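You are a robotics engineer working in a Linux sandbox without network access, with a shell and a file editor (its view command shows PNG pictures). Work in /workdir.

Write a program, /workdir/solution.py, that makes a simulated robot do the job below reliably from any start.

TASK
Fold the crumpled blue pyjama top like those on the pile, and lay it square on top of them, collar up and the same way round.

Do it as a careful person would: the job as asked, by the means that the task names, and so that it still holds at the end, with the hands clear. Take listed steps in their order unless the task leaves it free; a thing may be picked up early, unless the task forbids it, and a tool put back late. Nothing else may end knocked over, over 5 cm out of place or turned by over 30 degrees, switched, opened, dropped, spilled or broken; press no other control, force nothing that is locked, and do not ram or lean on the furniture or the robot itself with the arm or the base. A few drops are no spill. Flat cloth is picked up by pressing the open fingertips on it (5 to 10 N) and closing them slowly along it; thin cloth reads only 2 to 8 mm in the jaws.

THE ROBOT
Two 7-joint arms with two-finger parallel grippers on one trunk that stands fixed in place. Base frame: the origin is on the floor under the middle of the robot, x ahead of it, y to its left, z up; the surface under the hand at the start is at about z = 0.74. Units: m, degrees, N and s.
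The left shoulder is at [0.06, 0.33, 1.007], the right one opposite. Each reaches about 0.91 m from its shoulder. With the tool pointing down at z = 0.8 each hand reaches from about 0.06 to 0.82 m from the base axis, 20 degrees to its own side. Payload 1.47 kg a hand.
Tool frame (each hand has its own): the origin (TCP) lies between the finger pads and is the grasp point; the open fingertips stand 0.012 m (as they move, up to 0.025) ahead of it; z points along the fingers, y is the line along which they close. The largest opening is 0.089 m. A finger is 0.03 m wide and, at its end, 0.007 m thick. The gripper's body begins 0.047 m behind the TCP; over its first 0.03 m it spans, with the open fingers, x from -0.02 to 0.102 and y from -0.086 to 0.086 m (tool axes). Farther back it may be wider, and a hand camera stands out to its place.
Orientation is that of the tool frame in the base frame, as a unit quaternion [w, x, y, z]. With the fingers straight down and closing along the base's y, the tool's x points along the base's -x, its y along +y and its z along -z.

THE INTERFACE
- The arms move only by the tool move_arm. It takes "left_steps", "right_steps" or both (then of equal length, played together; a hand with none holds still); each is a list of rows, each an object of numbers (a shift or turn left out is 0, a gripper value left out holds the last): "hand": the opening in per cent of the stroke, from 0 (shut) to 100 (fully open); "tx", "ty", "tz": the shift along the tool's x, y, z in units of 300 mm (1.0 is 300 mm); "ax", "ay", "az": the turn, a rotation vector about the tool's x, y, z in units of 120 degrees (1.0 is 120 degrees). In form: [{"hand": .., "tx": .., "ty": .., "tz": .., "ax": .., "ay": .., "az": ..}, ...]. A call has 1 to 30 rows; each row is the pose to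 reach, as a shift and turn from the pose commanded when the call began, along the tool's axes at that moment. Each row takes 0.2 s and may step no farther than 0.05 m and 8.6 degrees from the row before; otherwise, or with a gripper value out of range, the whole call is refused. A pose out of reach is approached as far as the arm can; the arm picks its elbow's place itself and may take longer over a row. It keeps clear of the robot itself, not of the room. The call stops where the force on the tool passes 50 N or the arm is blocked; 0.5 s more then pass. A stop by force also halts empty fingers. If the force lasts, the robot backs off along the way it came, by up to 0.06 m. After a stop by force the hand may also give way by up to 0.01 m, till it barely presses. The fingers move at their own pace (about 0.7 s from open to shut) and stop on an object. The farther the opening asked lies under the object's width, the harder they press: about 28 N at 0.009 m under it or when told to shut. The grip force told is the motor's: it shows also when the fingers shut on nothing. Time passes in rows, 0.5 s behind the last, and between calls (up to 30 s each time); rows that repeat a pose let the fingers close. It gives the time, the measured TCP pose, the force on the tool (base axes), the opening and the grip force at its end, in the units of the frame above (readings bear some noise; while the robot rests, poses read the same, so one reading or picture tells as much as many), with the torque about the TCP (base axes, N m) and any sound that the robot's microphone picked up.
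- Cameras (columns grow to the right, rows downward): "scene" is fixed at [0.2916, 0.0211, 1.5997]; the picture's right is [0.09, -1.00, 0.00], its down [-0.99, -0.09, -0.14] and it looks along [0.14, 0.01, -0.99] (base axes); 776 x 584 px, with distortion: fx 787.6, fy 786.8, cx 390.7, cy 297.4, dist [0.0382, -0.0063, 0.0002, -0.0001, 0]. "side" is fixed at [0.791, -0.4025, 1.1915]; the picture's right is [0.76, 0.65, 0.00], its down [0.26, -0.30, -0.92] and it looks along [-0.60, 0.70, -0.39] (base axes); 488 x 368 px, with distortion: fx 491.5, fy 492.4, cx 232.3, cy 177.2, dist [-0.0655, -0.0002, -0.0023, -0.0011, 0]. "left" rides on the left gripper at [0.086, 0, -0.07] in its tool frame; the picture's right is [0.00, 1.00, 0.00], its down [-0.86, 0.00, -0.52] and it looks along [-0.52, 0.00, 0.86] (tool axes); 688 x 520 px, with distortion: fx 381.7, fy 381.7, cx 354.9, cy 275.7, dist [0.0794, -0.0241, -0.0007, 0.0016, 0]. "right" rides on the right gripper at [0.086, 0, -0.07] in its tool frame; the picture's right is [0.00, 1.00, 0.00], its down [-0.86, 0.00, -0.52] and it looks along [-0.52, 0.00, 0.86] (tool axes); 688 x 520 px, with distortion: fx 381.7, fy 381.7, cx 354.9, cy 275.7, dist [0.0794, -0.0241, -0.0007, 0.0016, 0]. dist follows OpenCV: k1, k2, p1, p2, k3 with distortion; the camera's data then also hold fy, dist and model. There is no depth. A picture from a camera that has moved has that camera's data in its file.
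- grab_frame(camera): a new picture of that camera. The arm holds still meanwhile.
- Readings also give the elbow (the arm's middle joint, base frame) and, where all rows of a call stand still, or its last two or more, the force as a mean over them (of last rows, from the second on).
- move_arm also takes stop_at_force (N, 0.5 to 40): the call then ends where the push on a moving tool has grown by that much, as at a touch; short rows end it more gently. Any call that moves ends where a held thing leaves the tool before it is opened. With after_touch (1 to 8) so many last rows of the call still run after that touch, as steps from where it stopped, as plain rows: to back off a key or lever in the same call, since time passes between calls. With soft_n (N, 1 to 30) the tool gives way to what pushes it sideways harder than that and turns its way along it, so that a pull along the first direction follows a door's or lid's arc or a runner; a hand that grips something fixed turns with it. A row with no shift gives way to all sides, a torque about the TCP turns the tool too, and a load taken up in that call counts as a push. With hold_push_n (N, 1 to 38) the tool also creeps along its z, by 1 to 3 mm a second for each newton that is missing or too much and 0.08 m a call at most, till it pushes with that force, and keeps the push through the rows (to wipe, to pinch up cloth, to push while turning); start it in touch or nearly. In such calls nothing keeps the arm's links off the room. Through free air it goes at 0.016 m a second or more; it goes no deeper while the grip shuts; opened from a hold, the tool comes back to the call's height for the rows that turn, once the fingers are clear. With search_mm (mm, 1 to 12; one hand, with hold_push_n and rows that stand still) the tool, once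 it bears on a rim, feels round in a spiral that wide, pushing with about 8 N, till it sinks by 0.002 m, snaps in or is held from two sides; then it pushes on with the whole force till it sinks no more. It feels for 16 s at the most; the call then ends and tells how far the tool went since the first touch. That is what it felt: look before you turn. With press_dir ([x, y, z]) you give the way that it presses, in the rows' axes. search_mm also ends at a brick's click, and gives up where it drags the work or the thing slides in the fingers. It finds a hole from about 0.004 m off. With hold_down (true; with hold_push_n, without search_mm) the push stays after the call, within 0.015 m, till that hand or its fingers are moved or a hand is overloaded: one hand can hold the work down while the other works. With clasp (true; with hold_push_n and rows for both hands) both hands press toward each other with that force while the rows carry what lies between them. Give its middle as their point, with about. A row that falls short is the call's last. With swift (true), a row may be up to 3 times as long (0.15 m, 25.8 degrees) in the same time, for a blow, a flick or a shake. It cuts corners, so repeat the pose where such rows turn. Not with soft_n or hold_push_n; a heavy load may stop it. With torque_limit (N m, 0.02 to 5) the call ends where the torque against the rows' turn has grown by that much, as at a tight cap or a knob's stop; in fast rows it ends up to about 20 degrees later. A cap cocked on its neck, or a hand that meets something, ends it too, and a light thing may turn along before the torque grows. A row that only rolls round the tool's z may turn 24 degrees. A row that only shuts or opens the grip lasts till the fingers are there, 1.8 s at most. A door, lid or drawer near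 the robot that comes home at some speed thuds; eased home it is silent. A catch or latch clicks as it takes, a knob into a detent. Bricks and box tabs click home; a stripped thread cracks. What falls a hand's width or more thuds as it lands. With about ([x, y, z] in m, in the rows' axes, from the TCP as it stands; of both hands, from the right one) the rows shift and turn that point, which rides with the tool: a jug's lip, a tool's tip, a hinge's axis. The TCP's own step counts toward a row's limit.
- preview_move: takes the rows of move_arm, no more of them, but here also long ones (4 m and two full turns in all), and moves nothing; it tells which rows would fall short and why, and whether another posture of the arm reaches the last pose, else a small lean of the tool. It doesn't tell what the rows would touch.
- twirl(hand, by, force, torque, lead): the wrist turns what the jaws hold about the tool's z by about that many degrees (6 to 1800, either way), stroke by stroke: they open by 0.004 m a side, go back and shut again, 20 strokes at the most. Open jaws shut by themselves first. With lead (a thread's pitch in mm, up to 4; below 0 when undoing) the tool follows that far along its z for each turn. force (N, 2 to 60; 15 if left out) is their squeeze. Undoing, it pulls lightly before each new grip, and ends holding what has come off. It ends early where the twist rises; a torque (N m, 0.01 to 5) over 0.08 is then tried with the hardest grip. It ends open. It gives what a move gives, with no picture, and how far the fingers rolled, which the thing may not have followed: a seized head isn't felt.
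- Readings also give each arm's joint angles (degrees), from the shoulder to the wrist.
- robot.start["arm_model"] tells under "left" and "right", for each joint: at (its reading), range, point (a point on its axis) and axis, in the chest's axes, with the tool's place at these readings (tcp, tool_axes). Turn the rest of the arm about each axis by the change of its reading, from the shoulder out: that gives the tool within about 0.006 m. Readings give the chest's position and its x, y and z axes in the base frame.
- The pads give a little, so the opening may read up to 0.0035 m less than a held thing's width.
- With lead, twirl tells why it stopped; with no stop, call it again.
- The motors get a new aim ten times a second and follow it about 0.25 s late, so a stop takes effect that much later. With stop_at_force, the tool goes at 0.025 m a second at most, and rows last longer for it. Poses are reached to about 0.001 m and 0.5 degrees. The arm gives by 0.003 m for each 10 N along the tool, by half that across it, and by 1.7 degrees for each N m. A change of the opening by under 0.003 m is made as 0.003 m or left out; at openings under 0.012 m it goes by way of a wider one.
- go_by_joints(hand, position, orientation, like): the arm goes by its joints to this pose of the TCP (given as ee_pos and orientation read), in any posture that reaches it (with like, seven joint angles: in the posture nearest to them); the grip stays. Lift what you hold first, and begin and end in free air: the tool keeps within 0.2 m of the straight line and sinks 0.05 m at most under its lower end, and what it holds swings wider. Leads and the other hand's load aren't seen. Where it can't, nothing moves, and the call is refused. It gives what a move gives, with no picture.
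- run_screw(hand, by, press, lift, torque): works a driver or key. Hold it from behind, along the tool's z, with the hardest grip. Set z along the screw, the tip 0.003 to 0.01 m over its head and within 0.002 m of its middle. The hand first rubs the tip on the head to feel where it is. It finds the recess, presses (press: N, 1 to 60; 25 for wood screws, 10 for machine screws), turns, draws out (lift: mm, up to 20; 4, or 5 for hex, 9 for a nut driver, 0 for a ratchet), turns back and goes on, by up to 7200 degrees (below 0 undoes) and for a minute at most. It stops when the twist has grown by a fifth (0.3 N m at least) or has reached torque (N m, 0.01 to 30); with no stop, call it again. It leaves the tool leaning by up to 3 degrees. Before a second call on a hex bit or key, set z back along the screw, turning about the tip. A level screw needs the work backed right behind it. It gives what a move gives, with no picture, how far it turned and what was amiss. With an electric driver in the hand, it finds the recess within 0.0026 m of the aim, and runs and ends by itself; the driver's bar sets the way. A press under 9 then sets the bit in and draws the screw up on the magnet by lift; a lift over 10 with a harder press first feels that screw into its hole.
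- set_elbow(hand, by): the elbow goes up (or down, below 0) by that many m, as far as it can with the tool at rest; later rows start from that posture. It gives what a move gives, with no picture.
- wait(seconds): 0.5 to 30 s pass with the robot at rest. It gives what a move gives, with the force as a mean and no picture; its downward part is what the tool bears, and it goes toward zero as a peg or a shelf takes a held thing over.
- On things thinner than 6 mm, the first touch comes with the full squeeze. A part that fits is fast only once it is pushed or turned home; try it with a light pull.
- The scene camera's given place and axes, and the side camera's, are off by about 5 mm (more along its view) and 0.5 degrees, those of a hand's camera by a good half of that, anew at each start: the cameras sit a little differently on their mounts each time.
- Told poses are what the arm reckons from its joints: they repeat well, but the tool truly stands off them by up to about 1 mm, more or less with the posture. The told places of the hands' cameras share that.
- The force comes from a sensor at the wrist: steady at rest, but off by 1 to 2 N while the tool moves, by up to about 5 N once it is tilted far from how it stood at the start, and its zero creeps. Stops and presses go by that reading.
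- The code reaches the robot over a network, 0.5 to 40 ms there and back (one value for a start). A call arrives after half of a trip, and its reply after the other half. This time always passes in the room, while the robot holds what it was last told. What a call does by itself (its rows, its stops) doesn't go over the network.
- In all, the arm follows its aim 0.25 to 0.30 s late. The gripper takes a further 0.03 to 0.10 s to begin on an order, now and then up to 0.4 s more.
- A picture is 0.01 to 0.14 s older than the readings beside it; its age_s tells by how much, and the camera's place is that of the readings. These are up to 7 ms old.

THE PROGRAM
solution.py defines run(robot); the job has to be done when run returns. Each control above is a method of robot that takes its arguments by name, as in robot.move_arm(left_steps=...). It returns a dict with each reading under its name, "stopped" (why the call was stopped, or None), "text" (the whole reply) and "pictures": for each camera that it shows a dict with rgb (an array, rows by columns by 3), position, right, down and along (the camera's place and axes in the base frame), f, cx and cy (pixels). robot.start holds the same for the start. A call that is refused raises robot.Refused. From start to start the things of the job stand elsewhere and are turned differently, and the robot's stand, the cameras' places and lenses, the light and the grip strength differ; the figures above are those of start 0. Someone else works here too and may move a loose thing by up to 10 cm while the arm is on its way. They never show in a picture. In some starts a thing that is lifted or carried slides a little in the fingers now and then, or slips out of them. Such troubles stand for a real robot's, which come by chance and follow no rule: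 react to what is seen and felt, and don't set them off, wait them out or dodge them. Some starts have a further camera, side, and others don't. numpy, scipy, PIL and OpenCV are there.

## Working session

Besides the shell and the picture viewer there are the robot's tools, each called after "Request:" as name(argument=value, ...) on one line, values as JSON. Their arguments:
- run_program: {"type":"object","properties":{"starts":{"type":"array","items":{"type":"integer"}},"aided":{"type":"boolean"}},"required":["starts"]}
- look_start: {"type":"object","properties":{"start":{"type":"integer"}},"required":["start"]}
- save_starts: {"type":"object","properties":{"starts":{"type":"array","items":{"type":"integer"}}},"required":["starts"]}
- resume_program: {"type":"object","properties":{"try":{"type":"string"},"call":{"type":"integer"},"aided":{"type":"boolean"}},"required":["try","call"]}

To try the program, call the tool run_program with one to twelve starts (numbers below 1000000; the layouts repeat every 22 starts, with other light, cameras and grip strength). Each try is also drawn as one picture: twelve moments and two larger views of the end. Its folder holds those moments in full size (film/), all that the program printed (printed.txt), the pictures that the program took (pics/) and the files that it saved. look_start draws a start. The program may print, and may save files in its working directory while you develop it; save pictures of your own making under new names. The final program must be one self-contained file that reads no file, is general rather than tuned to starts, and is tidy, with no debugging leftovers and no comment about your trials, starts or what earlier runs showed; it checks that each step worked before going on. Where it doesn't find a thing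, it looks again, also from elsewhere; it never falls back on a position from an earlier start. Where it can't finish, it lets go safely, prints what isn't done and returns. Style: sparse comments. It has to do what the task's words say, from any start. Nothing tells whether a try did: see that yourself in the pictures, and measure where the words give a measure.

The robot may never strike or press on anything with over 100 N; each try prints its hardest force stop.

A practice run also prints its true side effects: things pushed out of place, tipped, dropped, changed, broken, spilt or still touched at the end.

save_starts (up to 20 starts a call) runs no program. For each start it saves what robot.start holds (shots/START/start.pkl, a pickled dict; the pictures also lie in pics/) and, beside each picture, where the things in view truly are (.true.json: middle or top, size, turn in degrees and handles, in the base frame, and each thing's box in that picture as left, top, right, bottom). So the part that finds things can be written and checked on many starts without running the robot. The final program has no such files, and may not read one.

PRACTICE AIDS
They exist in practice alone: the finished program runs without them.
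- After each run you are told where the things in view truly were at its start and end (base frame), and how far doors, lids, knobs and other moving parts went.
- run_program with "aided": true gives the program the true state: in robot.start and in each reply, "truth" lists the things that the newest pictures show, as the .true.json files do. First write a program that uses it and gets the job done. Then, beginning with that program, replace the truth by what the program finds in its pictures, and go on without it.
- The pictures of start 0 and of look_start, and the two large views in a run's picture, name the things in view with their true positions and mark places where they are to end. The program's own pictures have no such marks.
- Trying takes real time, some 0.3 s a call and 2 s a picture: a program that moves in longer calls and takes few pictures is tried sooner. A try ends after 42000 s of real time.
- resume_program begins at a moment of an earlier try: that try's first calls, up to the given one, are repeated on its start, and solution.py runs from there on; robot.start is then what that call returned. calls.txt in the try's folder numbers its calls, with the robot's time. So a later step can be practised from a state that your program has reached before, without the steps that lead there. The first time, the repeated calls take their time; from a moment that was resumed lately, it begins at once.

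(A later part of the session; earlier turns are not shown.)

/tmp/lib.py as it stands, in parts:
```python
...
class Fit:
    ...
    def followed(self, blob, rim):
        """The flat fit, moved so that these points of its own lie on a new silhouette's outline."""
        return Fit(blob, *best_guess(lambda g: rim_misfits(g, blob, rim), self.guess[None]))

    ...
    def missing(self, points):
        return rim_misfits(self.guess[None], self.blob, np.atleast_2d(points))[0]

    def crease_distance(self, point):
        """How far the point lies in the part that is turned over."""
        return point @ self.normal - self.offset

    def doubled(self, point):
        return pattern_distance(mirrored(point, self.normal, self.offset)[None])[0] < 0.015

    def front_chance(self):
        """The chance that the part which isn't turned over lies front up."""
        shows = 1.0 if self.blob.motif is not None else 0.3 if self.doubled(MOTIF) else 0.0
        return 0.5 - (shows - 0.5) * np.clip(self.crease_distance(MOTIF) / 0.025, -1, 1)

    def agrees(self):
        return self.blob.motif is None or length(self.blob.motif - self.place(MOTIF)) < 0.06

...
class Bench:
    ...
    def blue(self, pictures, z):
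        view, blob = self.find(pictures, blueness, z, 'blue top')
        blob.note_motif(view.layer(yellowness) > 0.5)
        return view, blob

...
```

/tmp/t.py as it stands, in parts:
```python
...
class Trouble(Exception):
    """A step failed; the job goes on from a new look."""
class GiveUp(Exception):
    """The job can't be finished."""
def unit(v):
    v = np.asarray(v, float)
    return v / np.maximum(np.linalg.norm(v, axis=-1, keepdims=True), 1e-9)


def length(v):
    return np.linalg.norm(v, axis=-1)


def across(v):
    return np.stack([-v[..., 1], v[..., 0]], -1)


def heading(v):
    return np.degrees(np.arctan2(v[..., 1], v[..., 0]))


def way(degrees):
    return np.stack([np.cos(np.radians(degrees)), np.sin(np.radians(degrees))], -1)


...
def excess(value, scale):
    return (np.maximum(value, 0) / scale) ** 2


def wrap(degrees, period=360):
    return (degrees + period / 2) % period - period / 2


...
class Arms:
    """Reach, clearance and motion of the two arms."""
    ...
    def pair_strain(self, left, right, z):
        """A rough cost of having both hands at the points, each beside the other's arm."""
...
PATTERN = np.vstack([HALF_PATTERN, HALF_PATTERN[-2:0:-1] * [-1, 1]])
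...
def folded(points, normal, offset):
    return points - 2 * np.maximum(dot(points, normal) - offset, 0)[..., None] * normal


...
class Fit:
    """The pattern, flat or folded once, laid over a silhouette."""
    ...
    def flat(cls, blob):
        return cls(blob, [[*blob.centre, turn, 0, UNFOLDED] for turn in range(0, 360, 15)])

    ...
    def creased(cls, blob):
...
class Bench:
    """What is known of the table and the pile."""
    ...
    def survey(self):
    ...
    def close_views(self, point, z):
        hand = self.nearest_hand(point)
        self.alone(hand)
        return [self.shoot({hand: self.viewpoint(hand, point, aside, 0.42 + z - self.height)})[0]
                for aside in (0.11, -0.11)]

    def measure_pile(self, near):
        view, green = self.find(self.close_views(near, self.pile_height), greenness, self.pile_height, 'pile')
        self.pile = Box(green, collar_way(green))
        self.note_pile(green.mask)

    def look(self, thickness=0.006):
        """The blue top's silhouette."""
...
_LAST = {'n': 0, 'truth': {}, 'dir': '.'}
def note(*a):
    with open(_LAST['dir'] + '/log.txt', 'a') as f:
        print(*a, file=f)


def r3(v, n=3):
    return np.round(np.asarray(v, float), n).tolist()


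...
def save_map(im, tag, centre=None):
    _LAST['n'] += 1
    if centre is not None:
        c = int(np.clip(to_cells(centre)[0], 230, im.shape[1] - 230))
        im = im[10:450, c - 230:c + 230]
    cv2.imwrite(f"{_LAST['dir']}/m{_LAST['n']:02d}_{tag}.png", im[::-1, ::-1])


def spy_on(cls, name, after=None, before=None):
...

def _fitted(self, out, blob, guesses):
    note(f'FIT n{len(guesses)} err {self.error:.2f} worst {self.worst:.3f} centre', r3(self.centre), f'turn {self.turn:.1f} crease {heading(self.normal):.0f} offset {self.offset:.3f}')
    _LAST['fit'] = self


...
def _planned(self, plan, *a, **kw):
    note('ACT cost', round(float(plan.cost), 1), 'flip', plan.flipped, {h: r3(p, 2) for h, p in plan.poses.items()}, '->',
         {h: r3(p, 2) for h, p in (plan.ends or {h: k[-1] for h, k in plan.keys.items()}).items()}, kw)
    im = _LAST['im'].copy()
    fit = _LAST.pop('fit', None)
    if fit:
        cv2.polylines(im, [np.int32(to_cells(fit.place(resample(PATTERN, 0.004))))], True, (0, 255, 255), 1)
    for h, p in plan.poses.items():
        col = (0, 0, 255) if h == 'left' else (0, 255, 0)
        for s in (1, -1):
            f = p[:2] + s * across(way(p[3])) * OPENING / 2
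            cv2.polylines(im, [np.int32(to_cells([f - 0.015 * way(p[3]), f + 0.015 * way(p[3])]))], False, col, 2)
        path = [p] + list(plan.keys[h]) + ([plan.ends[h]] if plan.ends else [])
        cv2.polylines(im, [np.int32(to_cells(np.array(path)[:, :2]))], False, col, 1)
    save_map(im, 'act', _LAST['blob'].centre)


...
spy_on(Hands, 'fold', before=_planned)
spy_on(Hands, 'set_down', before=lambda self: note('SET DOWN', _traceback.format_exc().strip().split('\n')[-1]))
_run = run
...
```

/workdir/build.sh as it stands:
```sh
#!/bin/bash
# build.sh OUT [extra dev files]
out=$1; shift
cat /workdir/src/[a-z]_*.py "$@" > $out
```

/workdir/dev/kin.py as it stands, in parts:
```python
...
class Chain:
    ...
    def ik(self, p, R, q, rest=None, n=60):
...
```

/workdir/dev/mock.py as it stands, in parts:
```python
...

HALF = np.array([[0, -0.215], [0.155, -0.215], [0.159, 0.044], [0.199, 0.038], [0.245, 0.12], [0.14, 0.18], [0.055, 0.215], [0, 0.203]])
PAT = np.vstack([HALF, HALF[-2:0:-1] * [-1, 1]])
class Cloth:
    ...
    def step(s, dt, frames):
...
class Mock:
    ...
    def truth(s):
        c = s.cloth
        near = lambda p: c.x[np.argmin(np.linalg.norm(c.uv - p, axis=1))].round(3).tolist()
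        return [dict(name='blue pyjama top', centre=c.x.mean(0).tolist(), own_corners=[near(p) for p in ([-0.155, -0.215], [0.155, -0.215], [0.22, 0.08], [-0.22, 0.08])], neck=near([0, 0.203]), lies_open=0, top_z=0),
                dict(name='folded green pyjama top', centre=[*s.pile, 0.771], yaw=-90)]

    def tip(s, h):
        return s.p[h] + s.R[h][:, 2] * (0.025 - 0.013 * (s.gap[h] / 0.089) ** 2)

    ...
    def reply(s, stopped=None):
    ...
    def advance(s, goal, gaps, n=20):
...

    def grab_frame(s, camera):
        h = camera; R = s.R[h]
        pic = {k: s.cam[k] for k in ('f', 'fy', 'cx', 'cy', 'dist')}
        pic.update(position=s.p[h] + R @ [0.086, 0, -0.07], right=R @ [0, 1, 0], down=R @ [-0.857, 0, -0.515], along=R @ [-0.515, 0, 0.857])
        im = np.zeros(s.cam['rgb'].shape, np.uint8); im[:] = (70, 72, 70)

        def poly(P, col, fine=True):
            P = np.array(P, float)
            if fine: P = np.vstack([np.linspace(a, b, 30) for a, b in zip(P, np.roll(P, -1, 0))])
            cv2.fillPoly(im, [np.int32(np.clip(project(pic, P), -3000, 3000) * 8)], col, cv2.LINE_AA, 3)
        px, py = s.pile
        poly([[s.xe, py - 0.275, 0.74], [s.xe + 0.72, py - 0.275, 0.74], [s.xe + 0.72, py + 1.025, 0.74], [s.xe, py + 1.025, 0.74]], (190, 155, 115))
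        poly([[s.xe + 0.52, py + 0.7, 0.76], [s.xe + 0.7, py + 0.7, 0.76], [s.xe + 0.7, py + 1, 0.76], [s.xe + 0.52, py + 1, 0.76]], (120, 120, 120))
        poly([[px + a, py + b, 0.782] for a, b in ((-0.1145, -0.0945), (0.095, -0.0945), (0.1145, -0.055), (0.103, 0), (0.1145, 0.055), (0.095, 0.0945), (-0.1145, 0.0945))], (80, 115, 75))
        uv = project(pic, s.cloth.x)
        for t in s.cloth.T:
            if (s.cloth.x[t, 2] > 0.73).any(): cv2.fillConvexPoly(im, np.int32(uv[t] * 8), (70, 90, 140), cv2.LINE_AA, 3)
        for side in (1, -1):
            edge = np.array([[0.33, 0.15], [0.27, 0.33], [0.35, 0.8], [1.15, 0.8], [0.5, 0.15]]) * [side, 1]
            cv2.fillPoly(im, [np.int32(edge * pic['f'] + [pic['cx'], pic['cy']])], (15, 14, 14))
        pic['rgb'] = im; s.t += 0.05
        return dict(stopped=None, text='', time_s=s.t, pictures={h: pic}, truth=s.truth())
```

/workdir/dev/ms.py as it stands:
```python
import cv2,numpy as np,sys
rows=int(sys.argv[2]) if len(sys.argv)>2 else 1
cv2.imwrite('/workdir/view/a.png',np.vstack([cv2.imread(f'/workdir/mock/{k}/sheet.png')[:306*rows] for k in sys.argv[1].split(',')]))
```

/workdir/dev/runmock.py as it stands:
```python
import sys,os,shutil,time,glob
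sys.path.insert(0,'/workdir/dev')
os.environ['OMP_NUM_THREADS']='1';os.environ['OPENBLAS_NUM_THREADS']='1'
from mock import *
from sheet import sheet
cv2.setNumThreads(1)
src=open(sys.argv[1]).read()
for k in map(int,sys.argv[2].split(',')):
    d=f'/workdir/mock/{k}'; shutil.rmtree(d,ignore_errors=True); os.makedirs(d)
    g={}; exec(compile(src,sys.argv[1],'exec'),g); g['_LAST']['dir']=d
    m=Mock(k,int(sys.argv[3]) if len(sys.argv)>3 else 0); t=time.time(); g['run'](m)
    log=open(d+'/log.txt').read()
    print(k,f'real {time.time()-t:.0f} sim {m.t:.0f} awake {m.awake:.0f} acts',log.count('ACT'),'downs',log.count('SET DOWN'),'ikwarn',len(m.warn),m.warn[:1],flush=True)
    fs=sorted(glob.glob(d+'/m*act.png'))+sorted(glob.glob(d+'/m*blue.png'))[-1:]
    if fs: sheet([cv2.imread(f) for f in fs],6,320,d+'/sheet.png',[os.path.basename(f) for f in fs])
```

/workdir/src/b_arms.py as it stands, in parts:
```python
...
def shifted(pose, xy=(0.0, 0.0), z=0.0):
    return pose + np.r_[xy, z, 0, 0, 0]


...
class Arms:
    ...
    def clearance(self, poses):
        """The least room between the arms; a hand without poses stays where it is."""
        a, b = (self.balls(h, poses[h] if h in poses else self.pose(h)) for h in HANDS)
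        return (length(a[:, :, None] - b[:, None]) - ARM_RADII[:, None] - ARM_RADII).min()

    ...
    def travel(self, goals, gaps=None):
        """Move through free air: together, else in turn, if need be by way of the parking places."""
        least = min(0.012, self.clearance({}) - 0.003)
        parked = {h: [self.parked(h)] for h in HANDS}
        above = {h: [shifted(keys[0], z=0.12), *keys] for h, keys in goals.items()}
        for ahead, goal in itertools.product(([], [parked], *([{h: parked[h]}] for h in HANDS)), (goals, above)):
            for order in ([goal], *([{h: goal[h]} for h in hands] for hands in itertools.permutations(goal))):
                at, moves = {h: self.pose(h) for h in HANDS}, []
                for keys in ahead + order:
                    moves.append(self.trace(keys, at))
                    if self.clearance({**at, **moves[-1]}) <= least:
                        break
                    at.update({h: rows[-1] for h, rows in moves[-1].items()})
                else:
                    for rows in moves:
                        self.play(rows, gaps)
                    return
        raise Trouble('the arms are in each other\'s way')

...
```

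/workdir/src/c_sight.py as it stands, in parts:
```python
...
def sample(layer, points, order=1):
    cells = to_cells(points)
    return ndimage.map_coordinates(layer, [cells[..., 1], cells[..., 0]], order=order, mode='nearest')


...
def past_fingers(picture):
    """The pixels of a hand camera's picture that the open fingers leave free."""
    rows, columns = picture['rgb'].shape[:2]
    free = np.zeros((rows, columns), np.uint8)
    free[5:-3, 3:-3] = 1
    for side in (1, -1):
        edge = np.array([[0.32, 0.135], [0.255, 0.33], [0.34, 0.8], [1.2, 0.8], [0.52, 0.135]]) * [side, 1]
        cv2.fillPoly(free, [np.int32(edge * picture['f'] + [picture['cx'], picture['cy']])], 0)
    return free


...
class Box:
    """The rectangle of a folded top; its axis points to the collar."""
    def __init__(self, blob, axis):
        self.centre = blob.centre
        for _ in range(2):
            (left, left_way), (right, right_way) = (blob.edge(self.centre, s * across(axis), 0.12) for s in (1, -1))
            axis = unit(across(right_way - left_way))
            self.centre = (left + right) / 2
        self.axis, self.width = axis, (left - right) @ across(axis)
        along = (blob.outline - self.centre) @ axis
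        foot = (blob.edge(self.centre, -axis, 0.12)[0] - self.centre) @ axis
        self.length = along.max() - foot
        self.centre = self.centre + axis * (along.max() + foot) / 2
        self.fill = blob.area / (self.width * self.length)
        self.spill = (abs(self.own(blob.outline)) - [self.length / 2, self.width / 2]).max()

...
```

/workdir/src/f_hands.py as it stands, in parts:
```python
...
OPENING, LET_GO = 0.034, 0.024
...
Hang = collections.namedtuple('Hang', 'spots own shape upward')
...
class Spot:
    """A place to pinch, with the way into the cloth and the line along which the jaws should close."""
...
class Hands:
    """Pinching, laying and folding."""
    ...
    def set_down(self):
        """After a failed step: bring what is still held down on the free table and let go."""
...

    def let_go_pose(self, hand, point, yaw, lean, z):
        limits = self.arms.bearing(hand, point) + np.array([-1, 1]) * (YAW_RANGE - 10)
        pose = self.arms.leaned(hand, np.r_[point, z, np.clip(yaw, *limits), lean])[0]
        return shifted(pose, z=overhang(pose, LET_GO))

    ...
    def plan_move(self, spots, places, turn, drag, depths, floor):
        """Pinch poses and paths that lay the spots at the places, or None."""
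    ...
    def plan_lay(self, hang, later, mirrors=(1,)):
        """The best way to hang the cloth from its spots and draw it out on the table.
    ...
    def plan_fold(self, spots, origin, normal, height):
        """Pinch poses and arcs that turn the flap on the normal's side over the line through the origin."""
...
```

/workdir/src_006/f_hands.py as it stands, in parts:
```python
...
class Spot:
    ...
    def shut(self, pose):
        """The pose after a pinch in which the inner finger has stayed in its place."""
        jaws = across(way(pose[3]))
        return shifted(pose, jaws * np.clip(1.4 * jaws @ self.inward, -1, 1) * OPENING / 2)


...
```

```bash
cd /workdir; cat > src/g_job.py <<'E'

# ---------------------------------------------------------------- spreading

NEARLY_FLAT = 0.112
HOLDS = {(('hem', 1), ('cuff', 1)): (way(-7), 0.0), (('hem', -1), ('cuff', -1)): (way(187), 0.0),
         (('hem', 1), ('hem', -1)): (way(-90), 7.0), (('cuff', 1), ('cuff', -1)): (way(90), 14.0)}
STRIP = np.array([[0, 0], [-0.2, 0.08], [-0.46, 0.05], [-0.46, -0.05], [-0.2, -0.08]])
TIP_INSET, EDGE_INSET = 0.022, 0.013
CORE_RIM = FINE_RIM[abs(FINE_RIM[:, 0]) < 0.07]
FIRST_STEP = 'ends'


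def spot_inside(blob, tip, inward, closing=None, inset=TIP_INSET, **more):
    """A spot just inside a tip of the cloth, and on the table."""
    depths = np.arange(inset, 0.1, 0.003)
    points = tip + depths[:, None] * inward
    good = (points[:, 0] > blob.brink + 0.02) & (sample(blob.distance, points) < -0.008)
    return Spot(points[np.argmax(good)], inward, inward if closing is None else closing, **more)


class Spreader:
    """Works on the top till it lies flat, face down and within reach."""

    def __init__(self, arms, bench, hands):
        self.arms, self.bench, self.hands = arms, bench, hands
        self.moves = []
        self.chance = np.random.default_rng(0)

    def two_hands(self, picks, goals=None):
        """The strain of two hands pinching at a pair of points and going on to another, whichever hand takes which."""
        def strain(left, right):
            onward = 0 if goals is None else self.arms.pair_strain(goals[left], goals[right], self.bench.height)
            return self.arms.pair_strain(picks[left], picks[right]) + 0.5 * onward
        return np.minimum(strain(0, 1), strain(1, 0))

    def one_hand(self, picks, goals):
        return np.minimum(*(self.arms.strain(h, picks) + 0.5 * self.arms.strain(h, goals, self.bench.height)
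                            for h in HANDS))

    def side_pair(self, place, side):
        """Where a side is pinched, and a cost for what of it hangs over the brink."""
        points = place([[side * 0.14, -0.19], [side * 0.22, 0.11]])
        hanging = np.maximum(self.bench.edge + 0.03 - points[..., 0], 0)
        points[..., 0] += hanging
        return points, excess(hanging[0], 0.008) + excess(hanging[1], 0.03)

    def folding_strain(self, place):
        hem, collar = place([[0.064, -0.195], [-0.064, -0.195]]), place([[0.064, 0.16], [-0.064, 0.16]])
        cost = np.minimum(self.two_hands(hem, collar), 14 + self.one_hand(hem.mean(0), collar.mean(0)))
        for side in (1, -1):
            (picks, hanging), goals = self.side_pair(place, side), place([[side * 0.03, -0.19], [-side * 0.02, 0.11]])
            cost += hanging + np.minimum(self.two_hands(picks, goals), 3 + self.one_hand(picks, goals).sum(0))
        cost += excess(self.bench.edge + 0.02 - place([[0.14, 0.175], [-0.14, 0.175]])[..., 0], 0.01).max(0)
        return cost + self.one_hand(place([0, 0])[0], self.bench.pile.centre).clip(0, 20)

    def turning_strain(self, place):
        sides = [self.side_pair(place, side) for side in (1, -1)]
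        return np.minimum(*(self.two_hands(picks) + hanging for picks, hanging in sides))

    def near_workplace(self, shape):
        def strain(place, _):
            reach = np.minimum(*(self.arms.strain(h, place(shape)) for h in HANDS)).clip(0, 6).max(0)
            return reach + excess(length(place(shape.mean(0))[0] - self.bench.workplace), 0.08)
        return strain

    def corner_spot(self, fit, name):
        """The spot at a named corner, and the point of the pattern that is then held."""
        corner, inward = CORNERS[name]
        guess = fit.place(corner)
        way_in = unit(fit.place(corner + 0.03 * inward) - guess)
        tip = fit.blob.corner(guess, way_in)
        if abs(fit.crease_distance(corner)) < 0.04:
            spot = spot_inside(fit.blob, tip, fit.blob.inward(tip))
        else:
            lengthwise = unit(fit.place(corner + [0, 0.02]) - guess)
            spot = spot_inside(fit.blob, tip, way_in, lengthwise if name[0] == 'hem' else None)
        return spot, corner + inward * np.clip((spot.point - guess) @ way_in, TIP_INSET, 0.05) + 0.012 * inward

    def plan_hold(self, fit, names, patience):
        """Hang the top from two of its corners and lay it out."""
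        inside = [CORNERS[n][0] + 0.02 * CORNERS[n][1] for n in names]
        if any(fit.doubled(p) and abs(fit.crease_distance(p)) > 0.04 for p in inside):
            return None
        spots, own = zip(*(self.corner_spot(fit, n) for n in names))
        upward, cost = HOLDS[names]
        front = fit.front_chance()

        def later(place, flipped):
            face_down = np.where(flipped, front, 1 - front) * (names[0][0] == 'hem')
            turning = self.turning_strain(place)
            return (face_down * np.minimum(self.folding_strain(place), 45) + 0.15 * turning
                    + (1 - face_down) * (patience + turning))

        shape = folded(PATTERN, upward, (np.array(own) @ upward).max() + 0.04)
        plan = self.hands.plan_lay(Hang(spots, own, shape, upward), later, (1, -1))
        doubt = sum(excess(fit.missing(CORNERS[n][0])[0] - 0.015, 0.02) for n in names)
        return plan and plan._replace(cost=plan.cost + cost + min(doubt, 6) + 3 * self.moves[-4:].count(names))

    def plan_pair(self, blob, a, b):
        """Hang the cloth from two tips of which nothing more is known."""
        spots = [spot_inside(blob, tip, blob.inward(tip), thickness=0.007) for tip in (a, b)]
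        half, depth = (0.23, 0.33) if length(a - b) > 0.39 else (0.21, 0.43)
        shape = np.array([[half, 0], [0.15, -depth], [-0.15, -depth], [-half, 0]])
        return self.hands.plan_lay(Hang(spots, shape[[0, 3]], shape, way(90)), self.near_workplace(shape))

    def plan_strip(self, blob, tip):
        """Hang the cloth from one tip and draw it out long."""
        def later(place, flipped):
            return self.two_hands(place([[0, 0], [-0.42, 0]])) + 0.5 * self.near_workplace(STRIP)(place, flipped)
        spot = spot_inside(blob, tip, blob.inward(tip), thickness=0.007)
        return self.hands.plan_lay(Hang([spot], STRIP[:1], STRIP, way(0)), later)

    def untangle(self, blob):
        """A step for a top whose lie isn't understood, unlike the step before."""
        ends = blob.ends()
        tips = [tip for tip, _, _ in blob.tips()] + list(ends)
        tips.sort(key=lambda tip: -length(tip - blob.centre) * self.chance.uniform(1 - 0.03 * len(self.moves), 1))
        before = self.moves[-1] if self.moves else None
        options = []
        if before == 'ends' and blob.area > 0.06:
            apex = max(tips, key=lambda tip: abs((tip - ends[0]) @ across(ends[1] - ends[0])))
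            options += [('apex', apex, end) for end in sorted(ends, key=lambda end: -length(end - apex))]
        elif before == 'strip' or (before != 'ends' and length(ends[1] - ends[0]) > 0.4) or (not before and FIRST_STEP == 'ends'):
            options.append(('ends', *ends))
        for kind, *points in options + [('strip', tip) for tip in tips]:
            if kind == 'strip' or length(points[0] - points[1]) > 0.2:
                plan = self.plan_strip(blob, *points) if kind == 'strip' else self.plan_pair(blob, *points)
                if plan:
                    return kind, plan
        raise GiveUp('no part of the top is within reach')

    def ready(self, fit, misses):
        """Whether the top is flat enough to be folded; the demands ease with each try that fell short."""
        corners = fit.missing([corner for corner, _ in CORNERS.values()])
        return (fit.blob.motif is None and fit.error < 0.56 + 0.08 * misses and corners.max() < 0.045 + 0.003 * misses
                and fit.missing(CORE_RIM).max() < 0.012 + 0.002 * misses
                and self.folding_strain(lambda points: fit.place(np.atleast_2d(points))[:, None])[0] < 30 + 8 * misses)

    def spread(self):
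        misses = 0
        while len(self.moves) < MOST_MOVES:
            blob = self.bench.look()
            fit = Fit.flat(blob)
            if blob.area > NEARLY_FLAT and fit.error < 1.4:
                if self.ready(fit, misses):
                    return fit
                misses += 1
            else:
                fit = Fit.creased(blob)
                fit = fit if fit.error < 0.7 and fit.worst < 0.06 and fit.agrees() else None
            plans = [(names, self.plan_hold(fit, names, 20 + 8 * misses)) for names in HOLDS] if fit else []
            plans = [(names, plan) for names, plan in plans if plan]
            kind, plan = min(plans, key=lambda pair: pair[1].cost) if plans else self.untangle(blob)
            self.moves.append(kind)
            self.hands.attempt(self.hands.lay, plan)
        raise GiveUp('the top could not be spread out')


# ---------------------------------------------------------------- folding and stacking

MOST_MOVES = 30
EXTRA_WIDTH, EXTRA_LENGTH = 0.01, 0.008
SIDE_BULGE, END_BULGE = 0.003, 0.008
HEM_TAPER, ONE_HAND_TAPER = 0.016, 0.038
SCOOP = dict(opening=0.05, roll=24)
HEM_SCOOP = dict()
HALF_HANDS = 2


class Job:
    def __init__(self, robot):
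        self.arms = Arms(robot)
        self.bench = Bench(robot, self.arms)
        self.hands = Hands(self.arms, self.bench)
        self.spreader = Spreader(self.arms, self.bench, self.hands)

    def flap_spots(self, fit, side, origin, normal):
        """Spots at the hem corner and the cuff of a side, as far as they still lie beyond the crease."""
        blob, lengthwise = fit.blob, way(fit.turn + 90)
        beyond, along = (blob.outline - origin) @ normal, fit.own(blob.outline)[:, 1]
        spots = []
        sleeve, hem = (beyond > 0.02) & (along > 0), (beyond > 0.018) & (along < -0.08)
        if sleeve.any():
            tip = blob.outline[sleeve][np.argmax((beyond + 0.1 * along)[sleeve])]
            spots.append(spot_inside(blob, tip, unit(-normal - 0.3 * lengthwise), normal, care=0.6))
        if hem.any():
            tip = blob.outline[hem][np.argmax((beyond - 0.7 * along)[hem])]
            slack = np.clip((fit.place(CORNERS['hem', side][0]) - tip) @ normal, 0, 0.03)
            spots.append(spot_inside(blob, tip + 0.018 * lengthwise, -normal, inset=EDGE_INSET, care=0.6, slack=slack))
        return spots

    def fold_side(self, fit, side, crease, rim, height):
        """Fold one side over the crease, with both hands or corner by corner; `rim` stays in view meanwhile."""
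        for _ in range(5):
            origin, upper = fit.place(crease)
            normal = -side * across(unit(upper - origin))
            spots = self.flap_spots(fit, side, origin, normal)
            if not spots:
                return fit
            plans = (self.hands.plan_fold(some, origin + SIDE_BULGE * normal, normal, height)
                     for some in [spots] + [[spot] for spot in spots])
            plan = next((plan for plan in plans if plan and (plan.cost < 8 or len(plan.spots) == 1)), None)
            if not plan:
                raise Trouble('a side is out of reach')
            self.hands.attempt(self.hands.fold, plan)
            fit = fit.followed(self.bench.look(0.008), rim)
            if fit.error > 0.7:
                raise Trouble('the top has lost its shape')
        raise Trouble('a side does not stay folded')

    def fold_sides(self, fit):
        width, lengthwise = self.bench.pile.width + EXTRA_WIDTH, way(fit.turn + 90)
        both = self.plan_half(fit.place([0, HEM_LINE]), lengthwise, width - HEM_TAPER, fit.centre, 2)
        taper = HEM_TAPER if both else ONE_HAND_TAPER
        crease = np.array([[(width - taper) / 2, HEM_LINE], [width / 2, 0.19]])
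        side = 1 if way(fit.turn)[0] < 0 else -1
        fit = self.fold_side(fit, side, crease * [side, 1], FINE_RIM[side * FINE_RIM[:, 0] < 0.07], 0.012)
        rim = np.vstack([CORE_RIM, np.linspace(*crease * [side, 1], 20)[8:]])
        fit = self.fold_side(fit, -side, crease * [-side, 1], rim, 0.017)
        return Box(fit.blob, lengthwise)

    def plan_half(self, hem, axis, width, crease, count):
        if count > HALF_HANDS:
            return None
        asides = [0] if count == 1 else [width / 2 - 0.02, 0.02 - width / 2]
        spots = [Spot(hem + EDGE_INSET * axis + aside * across(axis), axis, axis, care=1.0 if count == 2 else 3.0,
                      thickness=0.008, **HEM_SCOOP) for aside in asides]
        return self.hands.plan_fold(spots, crease, -axis, 0.024)

    def fold_in_half(self, strip):
        pile = self.bench.pile
        for _ in range(3):
            if abs(strip.width - pile.width) > 0.025 or abs(strip.length - COLLAR_LINE + HEM_LINE) > 0.035:
                break
            crease = strip.place(strip.length / 2 - pile.length - EXTRA_LENGTH + END_BULGE)
            (left, _), (right, _) = (strip.blob.edge(strip.place(0.04 - strip.length / 2), s * across(strip.axis), 0.05)
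                                     for s in (1, -1))
            hem = strip.place(-strip.length / 2, strip.own((left + right) / 2)[1])
            plans = (self.plan_half(hem, strip.axis, length(left - right), crease, count) for count in (2, 1))
            plan = next((plan for plan in plans if plan), None)
            if not plan:
                raise Trouble('the hem is out of reach')
            self.hands.attempt(self.hands.fold, plan)
            strip = Box(self.bench.look(0.014), strip.axis)
            if strip.length < 0.3:
                return strip
        raise Trouble('the top is not folded to the size of the pile')

    def carry(self, bundle, flip):
        """Take the bundle by its folded edge, let it hang and lay it on the pile, collar up."""
        bench = self.bench
        pile = bench.pile
        spot = Spot(bundle.place(EDGE_INSET - bundle.length / 2), bundle.axis, bundle.axis, care=5, thickness=0.012, **SCOOP)
        if SCOOP['roll']:
            spot.point = bundle.place(0.006 - bundle.length / 2)
        held = (spot.point - bundle.place(-bundle.length / 2)) @ bundle.axis + spot.opening / 2
        place = pile.place(held - bundle.length / 2)
        turn = wrap(heading(pile.axis) - heading(bundle.axis) + 180 * flip)
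        plans = [self.hands.plan_move({h: spot}, {h: place}, t, -pile.axis, {h: bundle.length - held}, bench.pile_height)
                 for h in HANDS for t in (turn, turn - math.copysign(360, turn))]
        plans = [plan._replace(cost=plan.cost + self.arms.strain(*plan.spots, place, bench.pile_height), centre=pile.centre)
                 for plan in plans if plan]
        if not plans:
            raise Trouble('the folded top is out of reach')
        self.hands.attempt(self.hands.lay, min(plans, key=lambda plan: plan.cost))

    def placed(self):
        bench = self.bench
        z = bench.pile_height + 0.012
        return Box(bench.blue(bench.close_views(bench.pile.centre, z), z)[1], bench.pile.axis)

    def run(self):
        self.bench.survey()
        while True:
            try:
                bundle = self.fold_in_half(self.fold_sides(self.spreader.spread()))
                self.bench.measure_pile(self.bench.pile.centre)
                self.carry(bundle, True)
                self.placed()
                return
            except Trouble:
                self.hands.set_down()


def run(robot):
    job = Job(robot)
    try:
        job.run()
    except GiveUp as reason:
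        job.hands.set_down()
        print('Not done:', reason)
E
python - <<'E'
p='/workdir/src/f_hands.py'; s=open(p).read()
s=s.replace('''    def let_go_pose(''','''    def attempt(self, step, plan):
        try:
            step(plan)
        except Trouble:
            self.set_down()

    def let_go_pose(''')
open(p,'w').write(s)
p='/workdir/src/c_sight.py'; s=open(p).read()
s=s.replace('''        self.centre = blob.centre
        for _ in range(2):''','''        self.blob, self.centre = blob, blob.centre
        for _ in range(2):''')
open(p,'w').write(s)

p='/workdir/dev/debug.py'; s=open(p).read()
s=s.replace('''def _fitted(self, out, blob, guesses):
    note(f'FIT n{len(guesses)} err''','''def _fitted(self, out, blob, guess, errors):
    note(f'FIT n{len(errors)} motif {blob.motif is not None} err''')
s=s.replace("'flip', plan.flipped, ","_LAST.pop('kind', ''), ")
s=s.replace("* OPENING / 2\n","* plan.spots[h].opening / 2\n")
s=s.replace("spy_on(Hands, 'set_down'","""spy_on(Spreader, 'untangle', lambda self, out, blob: (_LAST.pop('fit', None), _LAST.update(kind=out[0])))
spy_on(Spreader, 'plan_hold', lambda self, out, fit, names, patience: note('   hold', names, 'front', round(float(fit.front_chance()), 2), out and round(float(out.cost), 1)))
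spy_on(Spreader, 'ready', lambda self, out, fit, misses: note('READY', out, 'misses', misses, 'corners', r3(fit.missing([c for c, _ in CORNERS.values()])), 'core', r3(fit.missing(CORE_RIM).max()),
       'strain', r3(self.folding_strain(lambda points: fit.place(np.atleast_2d(points))[:, None])[0], 1)))
spy_on(Hands, 'set_down'""")
s=s.replace("    cv2.imwrite(f\"{_LAST['dir']}/m","    cv2.imwrite(f\"{_LAST['dir']}/m")
open(p,'w').write(s)

p='/workdir/dev/mock.py'; s=open(p).read()
s=s.replace("HALF = np.array([[0, -0.215], [0.155, -0.215], [0.159, 0.044], [0.199, 0.038], [0.245, 0.12], [0.14, 0.18], [0.055, 0.215], [0, 0.203]])",
"HALF = np.array([[0, -0.208], [0.155, -0.208], [0.157, 0.046], [0.196, 0.038], [0.241, 0.113], [0.14, 0.175], [0.05, 0.215], [0, 0.205]])")
s=s.replace('''        for side in (1, -1):
            edge =''','''        c = s.cloth
        for t in c.T:
            if np.linalg.norm(c.uv[t].mean(0) - [0, 0.078]) < 0.022:
                cr = lambda P: (P[1, 0] - P[0, 0]) * (P[2, 1] - P[0, 1]) - (P[1, 1] - P[0, 1]) * (P[2, 0] - P[0, 0])
                if cr(c.uv[t]) * cr(c.x[t]) > 0: cv2.fillConvexPoly(im, np.int32(uv[t] * 8), (225, 195, 105), cv2.LINE_AA, 3)
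        for side in (1, -1):
            edge =''')
s=s.replace('''    def grab_frame(''','''    def set_elbow(s, hand, by):
        q = s.q[hand].copy(); q[2] = 0
        s.q[hand], e = s.ch[hand].ik(s.p[hand], s.R[hand], s.q[hand], rest=q); s.t += 1
        return s.reply()

    def wait(s, seconds):
        s.advance({}, {}, int(seconds * 100))
        return s.reply()

    def grab_frame(''')
open(p,'w').write(s)
E
./build.sh /tmp/t.py dev/debug.py; (FLAT=1 timeout 550 python dev/runmock.py /tmp/t.py 8,0 > /tmp/m1.txt 2>&1 & FLAT=-1 timeout 550 python dev/runmock.py /tmp/t.py 13,11 > /tmp/m2.txt 2>&1; wait); cat /tmp/m1.txt /tmp/m2.txt; grep -v "^   #" mock/8/log.txt | grep -v truth | cut -c1-260 | tail -32
```

```text
8 real 14 sim 138 awake 33 acts 6 downs 1 ikwarn 0 []
0 real 49 sim 388 awake 119 acts 19 downs 1 ikwarn 0 []
13 real 8 sim 120 awake 26 acts 4 downs 0 ikwarn 0 []
11 real 12 sim 183 awake 34 acts 7 downs 0 ikwarn 0 []
SURVEY edge 0.303 height 0.737 pile 0.78 {'name': 'folded green pyjama top', 'centre': [np.float64(0.501), np.float64(-0.365), 0.771], 'yaw': -90}
FOUND blue top pics 2 z 0.743 area 0.1408 centre [0.556, 0.015] long [0.505]
FIT n154 motif True err 0.03 worst 0.004 centre [0.561, 0.014] turn 90.0 crease 0 offset 1.000
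READY False misses 0 corners [0.001, 0.0, 0.002, 0.002] core 0.0 strain 7.2
   hold (('hem', 1), ('cuff', 1)) front 1.0 16.7
   hold (('hem', -1), ('cuff', -1)) front 1.0 11.8
   hold (('hem', 1), ('hem', -1)) front 1.0 11.8
   hold (('cuff', 1), ('cuff', -1)) front 1.0 42.3
ACT cost 11.8  {'left': [0.75, -0.12, 0.75, -45.02, 21.2, -21.22], 'right': [0.45, -0.2, 0.75, -8.55, 0.0, 0.0]} -> {'left': [0.37, 0.15, 0.75, 25.26, 17.07, 9.25], 'right': [0.34, -0.15, 0.75, 61.73, 15.98, -7.2]} {}
FOUND blue top pics 2 z 0.743 area 0.1394 centre [0.522, -0.015] long [0.506]
FIT n152 motif False err 0.13 worst 0.031 centre [0.519, -0.008] turn 192.7 crease 0 offset 1.000
READY True misses 1 corners [0.035, -0.001, 0.002, 0.001] core 0.0 strain 2.4
ACT cost 0.6  {'left': [0.36, 0.1, 0.75, -78.5, 0.0, 0.0], 'right': [0.33, -0.16, 0.75, 101.5, 0.0, 0.0]} -> {'left': [0.46, 0.12, 0.76, -78.5, -39.2, -7.97], 'right': [0.54, -0.12, 0.76, 101.5, -36.45, -6.76]} {}
FOUND blue top pics 2 z 0.745 area 0.1061 centre [0.561, -0.001] long [0.467]
FIT n119 motif False err 0.02 worst 0.003 centre [0.519, -0.008] turn 193.0 crease 0 offset 1.000
ACT cost 1.4  {'left': [0.61, 0.21, 0.75, -75.85, 0.0, -0.0], 'right': [0.75, -0.07, 0.75, 74.15, 4.1, 14.43]} -> {'left': [0.52, 0.18, 0.76, -75.85, 20.22, 15.75], 'right': [0.56, -0.11, 0.76, 74.15, 12.34, 11.94]} {}
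FOUND blue top pics 2 z 0.745 area 0.0738 centre [0.521, -0.011] long [0.436]
FIT n48 motif False err 0.11 worst 0.006 centre [0.528, -0.005] turn 194.8 crease 0 offset 1.000
BOX centre [0.522, -0.011] axis -73.9 w 0.176 l 0.424 fill 0.99 spill 0.009
ACT cost 2.1  {'left': [0.53, 0.2, 0.75, 16.11, -19.21, -5.55], 'right': [0.41, 0.16, 0.75, -13.89, 9.71, -2.4]} -> {'left': [0.63, -0.13, 0.77, 16.11, -5.28, -16.95], 'right': [0.49, -0.16, 0.76, -13.89, 9.71, -2.4]} {}
SET DOWN Trouble: the arms are in each other's way
FOUND blue top pics 2 z 0.751 area 0.0728 centre [0.52, -0.011] long [0.435]
BOX centre [0.521, -0.012] axis -73.9 w 0.176 l 0.423 fill 0.98 spill 0.008
ACT cost 2.3  {'left': [0.53, 0.2, 0.75, 16.11, -19.21, -5.55], 'right': [0.41, 0.16, 0.75, -13.89, 14.56, -3.6]} -> {'left': [0.62, -0.13, 0.76, 16.11, 8.01, 1.55], 'right': [0.49, -0.16, 0.77, -13.89, 1.38, 42.03]} {}
FOUND blue top pics 2 z 0.751 area 0.0569 centre [0.548, -0.105] long [0.336]
BOX centre [0.551, -0.112] axis -63.2 w 0.292 l 0.221 fill 0.88 spill 0.023
FOUND pile pics 2 z 0.780 area 0.0430 centre [0.497, -0.365] long [0.28]
BOX centre [0.5, -0.365] axis 0.0 w 0.191 l 0.230 fill 0.98 spill 0.000
ACT cost 0.3  {'right': [0.5, -0.02, 0.75, 26.75, 10.8, -21.43]} -> {'right': [0.42, -0.37, 0.8, -90.0, 16.56, 1.3]} {}
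FOUND blue top pics 2 z 0.792 area 0.0249 centre [0.562, -0.374] long [0.221]
BOX centre [0.56, -0.376] axis 5.4 w 0.164 l 0.158 fill 0.96 spill 0.049
END 138.10000000000042 {'name': 'blue pyjama top', 'centre': [0.5656223575948606, -0.3733788778763206, 0.7885616916198867], 'own_corners': [[0.621, -0.259, 0.795], [0.665, -0.4, 0.742], [0.637, -0.386, 0.746], [0.636, -0.464, 0.751]], 'neck': [0.547, -0.396, 0
```

```bash
cd /workdir; python - <<'E'
p='/workdir/src/b_arms.py'; s=open(p).read()
old=s[s.index("        least = min(0.012, self.clearance({}) - 0.003)"):s.index("            for order in (")]
new='''        least = min(0.006, self.clearance({}) - 0.003)
        parked = {h: [self.parked(h)] for h in HANDS}
        middle = np.mean([keys[0][:2] for keys in goals.values()], 0)
        above = {h: [shifted(keys[0], z=0.12), *keys] for h, keys in goals.items()}
        apart = {h: [shifted(keys[0], 0.07 * unit(keys[0][:2] - middle), 0.05), *keys] for h, keys in goals.items()}
        for ahead, goal in itertools.product(([], [parked], *([{h: parked[h]}] for h in HANDS)), (goals, above, apart)):
'''
s=s.replace(old,new); open(p,'w').write(s)
E
./build.sh /tmp/t.py dev/debug.py; (FLAT=1 timeout 570 python dev/runmock.py /tmp/t.py 1,7,9,12,14,16,21,20,3 > /tmp/m1.txt 2>&1 & FLAT=-1 timeout 570 python dev/runmock.py /tmp/t.py 2,4,5,10,11,15,17,18,19 > /tmp/m2.txt 2>&1; wait); cat /tmp/m1.txt /tmp/m2.txt; grep -H "SET DOWN\|Error" mock/*/log.txt | cut -c1-120 | sort | uniq -c
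```

```text
Not done: the top could not be spread out
1 real 152 sim 1209 awake 398 acts 65 downs 7 ikwarn 6 [(659.1, 'left', np.float64(0.045), [0.71, 0.34, 0.85], [-174.0, -116.0, 10.0, 75.0, 168.0, 135.0, 54.0])]
7 real 57 sim 406 awake 142 acts 19 downs 1 ikwarn 0 []
9 real 15 sim 166 awake 41 acts 7 downs 0 ikwarn 0 []
Not done: the top could not be spread out
12 real 108 sim 671 awake 277 acts 30 downs 1 ikwarn 0 []
14 real 42 sim 426 awake 133 acts 21 downs 1 ikwarn 0 []
16 real 34 sim 266 awake 85 acts 12 downs 1 ikwarn 0 []
21 real 28 sim 235 awake 71 acts 10 downs 0 ikwarn 1 [(78.3, 'left', np.float64(0.028), [0.8, 0.13, 0.85], [175.0, -107.0, -30.0, 49.0, -135.0, 98.0, -35.0])]
20 real 11 sim 131 awake 32 acts 5 downs 0 ikwarn 0 []
3 real 47 sim 341 awake 100 acts 16 downs 1 ikwarn 1 [(161.2, 'right', np.float64(0.013), [0.62, -0.04, 0.85], [175.0, -112.0, -44.0, 80.0, -127.0, 126.0, -20.0])]
2 real 8 sim 114 awake 25 acts 4 downs 0 ikwarn 0 []
4 real 11 sim 135 awake 28 acts 5 downs 0 ikwarn 4 [(77.8, 'left', np.float64(0.027), [0.47, 0.06, 0.79], [175.0, -92.0, -84.0, 88.0, -96.0, 136.0, 84.0])]
5 real 10 sim 128 awake 28 acts 5 downs 0 ikwarn 0 []
10 real 8 sim 119 awake 26 acts 4 downs 0 ikwarn 0 []
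11 real 11 sim 183 awake 34 acts 7 downs 0 ikwarn 0 []
15 real 7 sim 111 awake 25 acts 4 downs 0 ikwarn 0 []
17 real 8 sim 130 awake 28 acts 5 downs 0 ikwarn 4 [(77.8, 'left', np.float64(0.019), [0.47, 0.06, 0.79], [175.0, -93.0, -84.0, 89.0, -96.0, 136.0, 84.0])]
18 real 31 sim 286 awake 84 acts 13 downs 1 ikwarn 0 []
19 real 9 sim 131 awake 28 acts 5 downs 0 ikwarn 0 []
      1 mock/0/log.txt:SET DOWN Trouble: the top has lost its shape
      1 mock/1/log.txt:SET DOWN GiveUp: the top could not be spread out
      6 mock/1/log.txt:SET DOWN Trouble: a side does not stay folded
      1 mock/12/log.txt:SET DOWN GiveUp: the top could not be spread out
      1 mock/14/log.txt:SET DOWN Trouble: a side does not stay folded
      1 mock/16/log.txt:SET DOWN Trouble: the top is not folded to the size of the pile
      1 mock/18/log.txt:SET DOWN Trouble: the top is not folded to the size of the pile
      1 mock/3/log.txt:SET DOWN Trouble: a side does not stay folded
      1 mock/7/log.txt:SET DOWN Trouble: a side does not stay folded
      1 mock/8/log.txt:SET DOWN Trouble: the arms are in each other's way
```

```bash
cd /workdir; python dev/ms.py 1,7,12,14,11 1; grep -v "^   #" mock/12/log.txt | grep -v truth | cut -c1-220 | sed -n 5,30p
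```

```text
SURVEY edge 0.501 height 0.737 pile 0.78 {'name': 'folded green pyjama top', 'centre': [np.float64(0.701), np.float64(-0.115), 0.771], 'yaw': -90}
FOUND blue top pics 2 z 0.743 area 0.1128 centre [0.653, 0.265] long [0.503]
FIT n150 motif True err 0.13 worst 0.018 centre [0.62, 0.264] turn 89.9 crease 0 offset 1.000
READY False misses 0 corners [-0.0, 0.003, 0.001, 0.004] core 0.018 strain 82.2
   hold (('hem', 1), ('cuff', 1)) front 1.0 None
   hold (('hem', -1), ('cuff', -1)) front 1.0 None
   hold (('hem', 1), ('hem', -1)) front 1.0 None
   hold (('cuff', 1), ('cuff', -1)) front 1.0 48.7
ACT cost 48.7  {'left': [0.52, 0.42, 0.75, 8.46, 0.0, 0.0], 'right': [0.52, 0.12, 0.75, 6.4, 0.0, 0.0]} -> {'left': [0.91, 0.39, 0.76, -11.58, 39.12, 15.33], 'right': [0.79, 0.06, 0.76, -13.64, 18.18, 34.88]} {}
FOUND blue top pics 2 z 0.743 area 0.1002 centre [0.707, 0.264] long [0.477]
FIT n141 motif False err 1.54 worst 0.114 centre [0.756, 0.254] turn 250.5 crease 0 offset 0.989
FIT n141 motif False err 0.24 worst 0.071 centre [0.757, 0.254] turn 251.1 crease 90 offset 0.098
ACT cost 7.1 ends {'left': [0.62, 0.45, 0.75, 25.93, 0.0, 0.0], 'right': [0.76, 0.04, 0.75, 35.62, 16.26, 11.65]} -> {'left': [0.8, 0.51, 0.75, 6.46, 9.4, 9.37], 'right': [0.8, 0.05, 0.76, 16.15, 20.79, 25.88]} {}
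FOUND blue top pics 2 z 0.743 area 0.0963 centre [0.676, 0.254] long [0.489]
FIT n141 motif True err 1.77 worst 0.173 centre [0.707, 0.268] turn 128.5 crease 0 offset 0.997
FIT n141 motif True err 0.38 worst 0.035 centre [0.748, 0.256] turn 279.0 crease 80 offset 0.041
ACT cost 41.6 apex {'left': [0.77, 0.49, 0.75, -22.23, 4.63, -1.89], 'right': [0.53, 0.37, 0.75, 60.18, 17.4, 30.37]} -> {'left': [0.91, 0.42, 0.76, 30.94, 39.08, 12.44], 'right': [0.84, 0.01, 0.76, 113.36, 28.28, 30.23]
FOUND blue top pics 2 z 0.743 area 0.1112 centre [0.703, 0.221] long [0.428]
FIT n138 motif False err 1.45 worst 0.077 centre [0.694, 0.198] turn 161.0 crease 0 offset 0.992
FIT n138 motif False err 0.68 worst 0.045 centre [0.753, 0.212] turn 89.1 crease -96 offset 0.103
   hold (('hem', 1), ('cuff', 1)) front 0.0 None
   hold (('hem', -1), ('cuff', -1)) front 0.0 None
   hold (('hem', 1), ('hem', -1)) front 0.0 None
   hold (('cuff', 1), ('cuff', -1)) front 0.0 55.5
ACT cost 55.5  {'left': [0.62, 0.41, 0.75, 7.63, 0.0, 0.0], 'right': [0.69, 0.03, 0.75, 35.57, 4.07, 2.91]} -> {'left': [0.91, 0.4, 0.76, -22.53, 40.58, 15.89], 'right': [0.79, 0.06, 0.76, 5.41, 18.16, 34.92]} {}
FOUND blue top pics 2 z 0.743 area 0.0806 centre [0.752, 0.287] long [0.456]
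```

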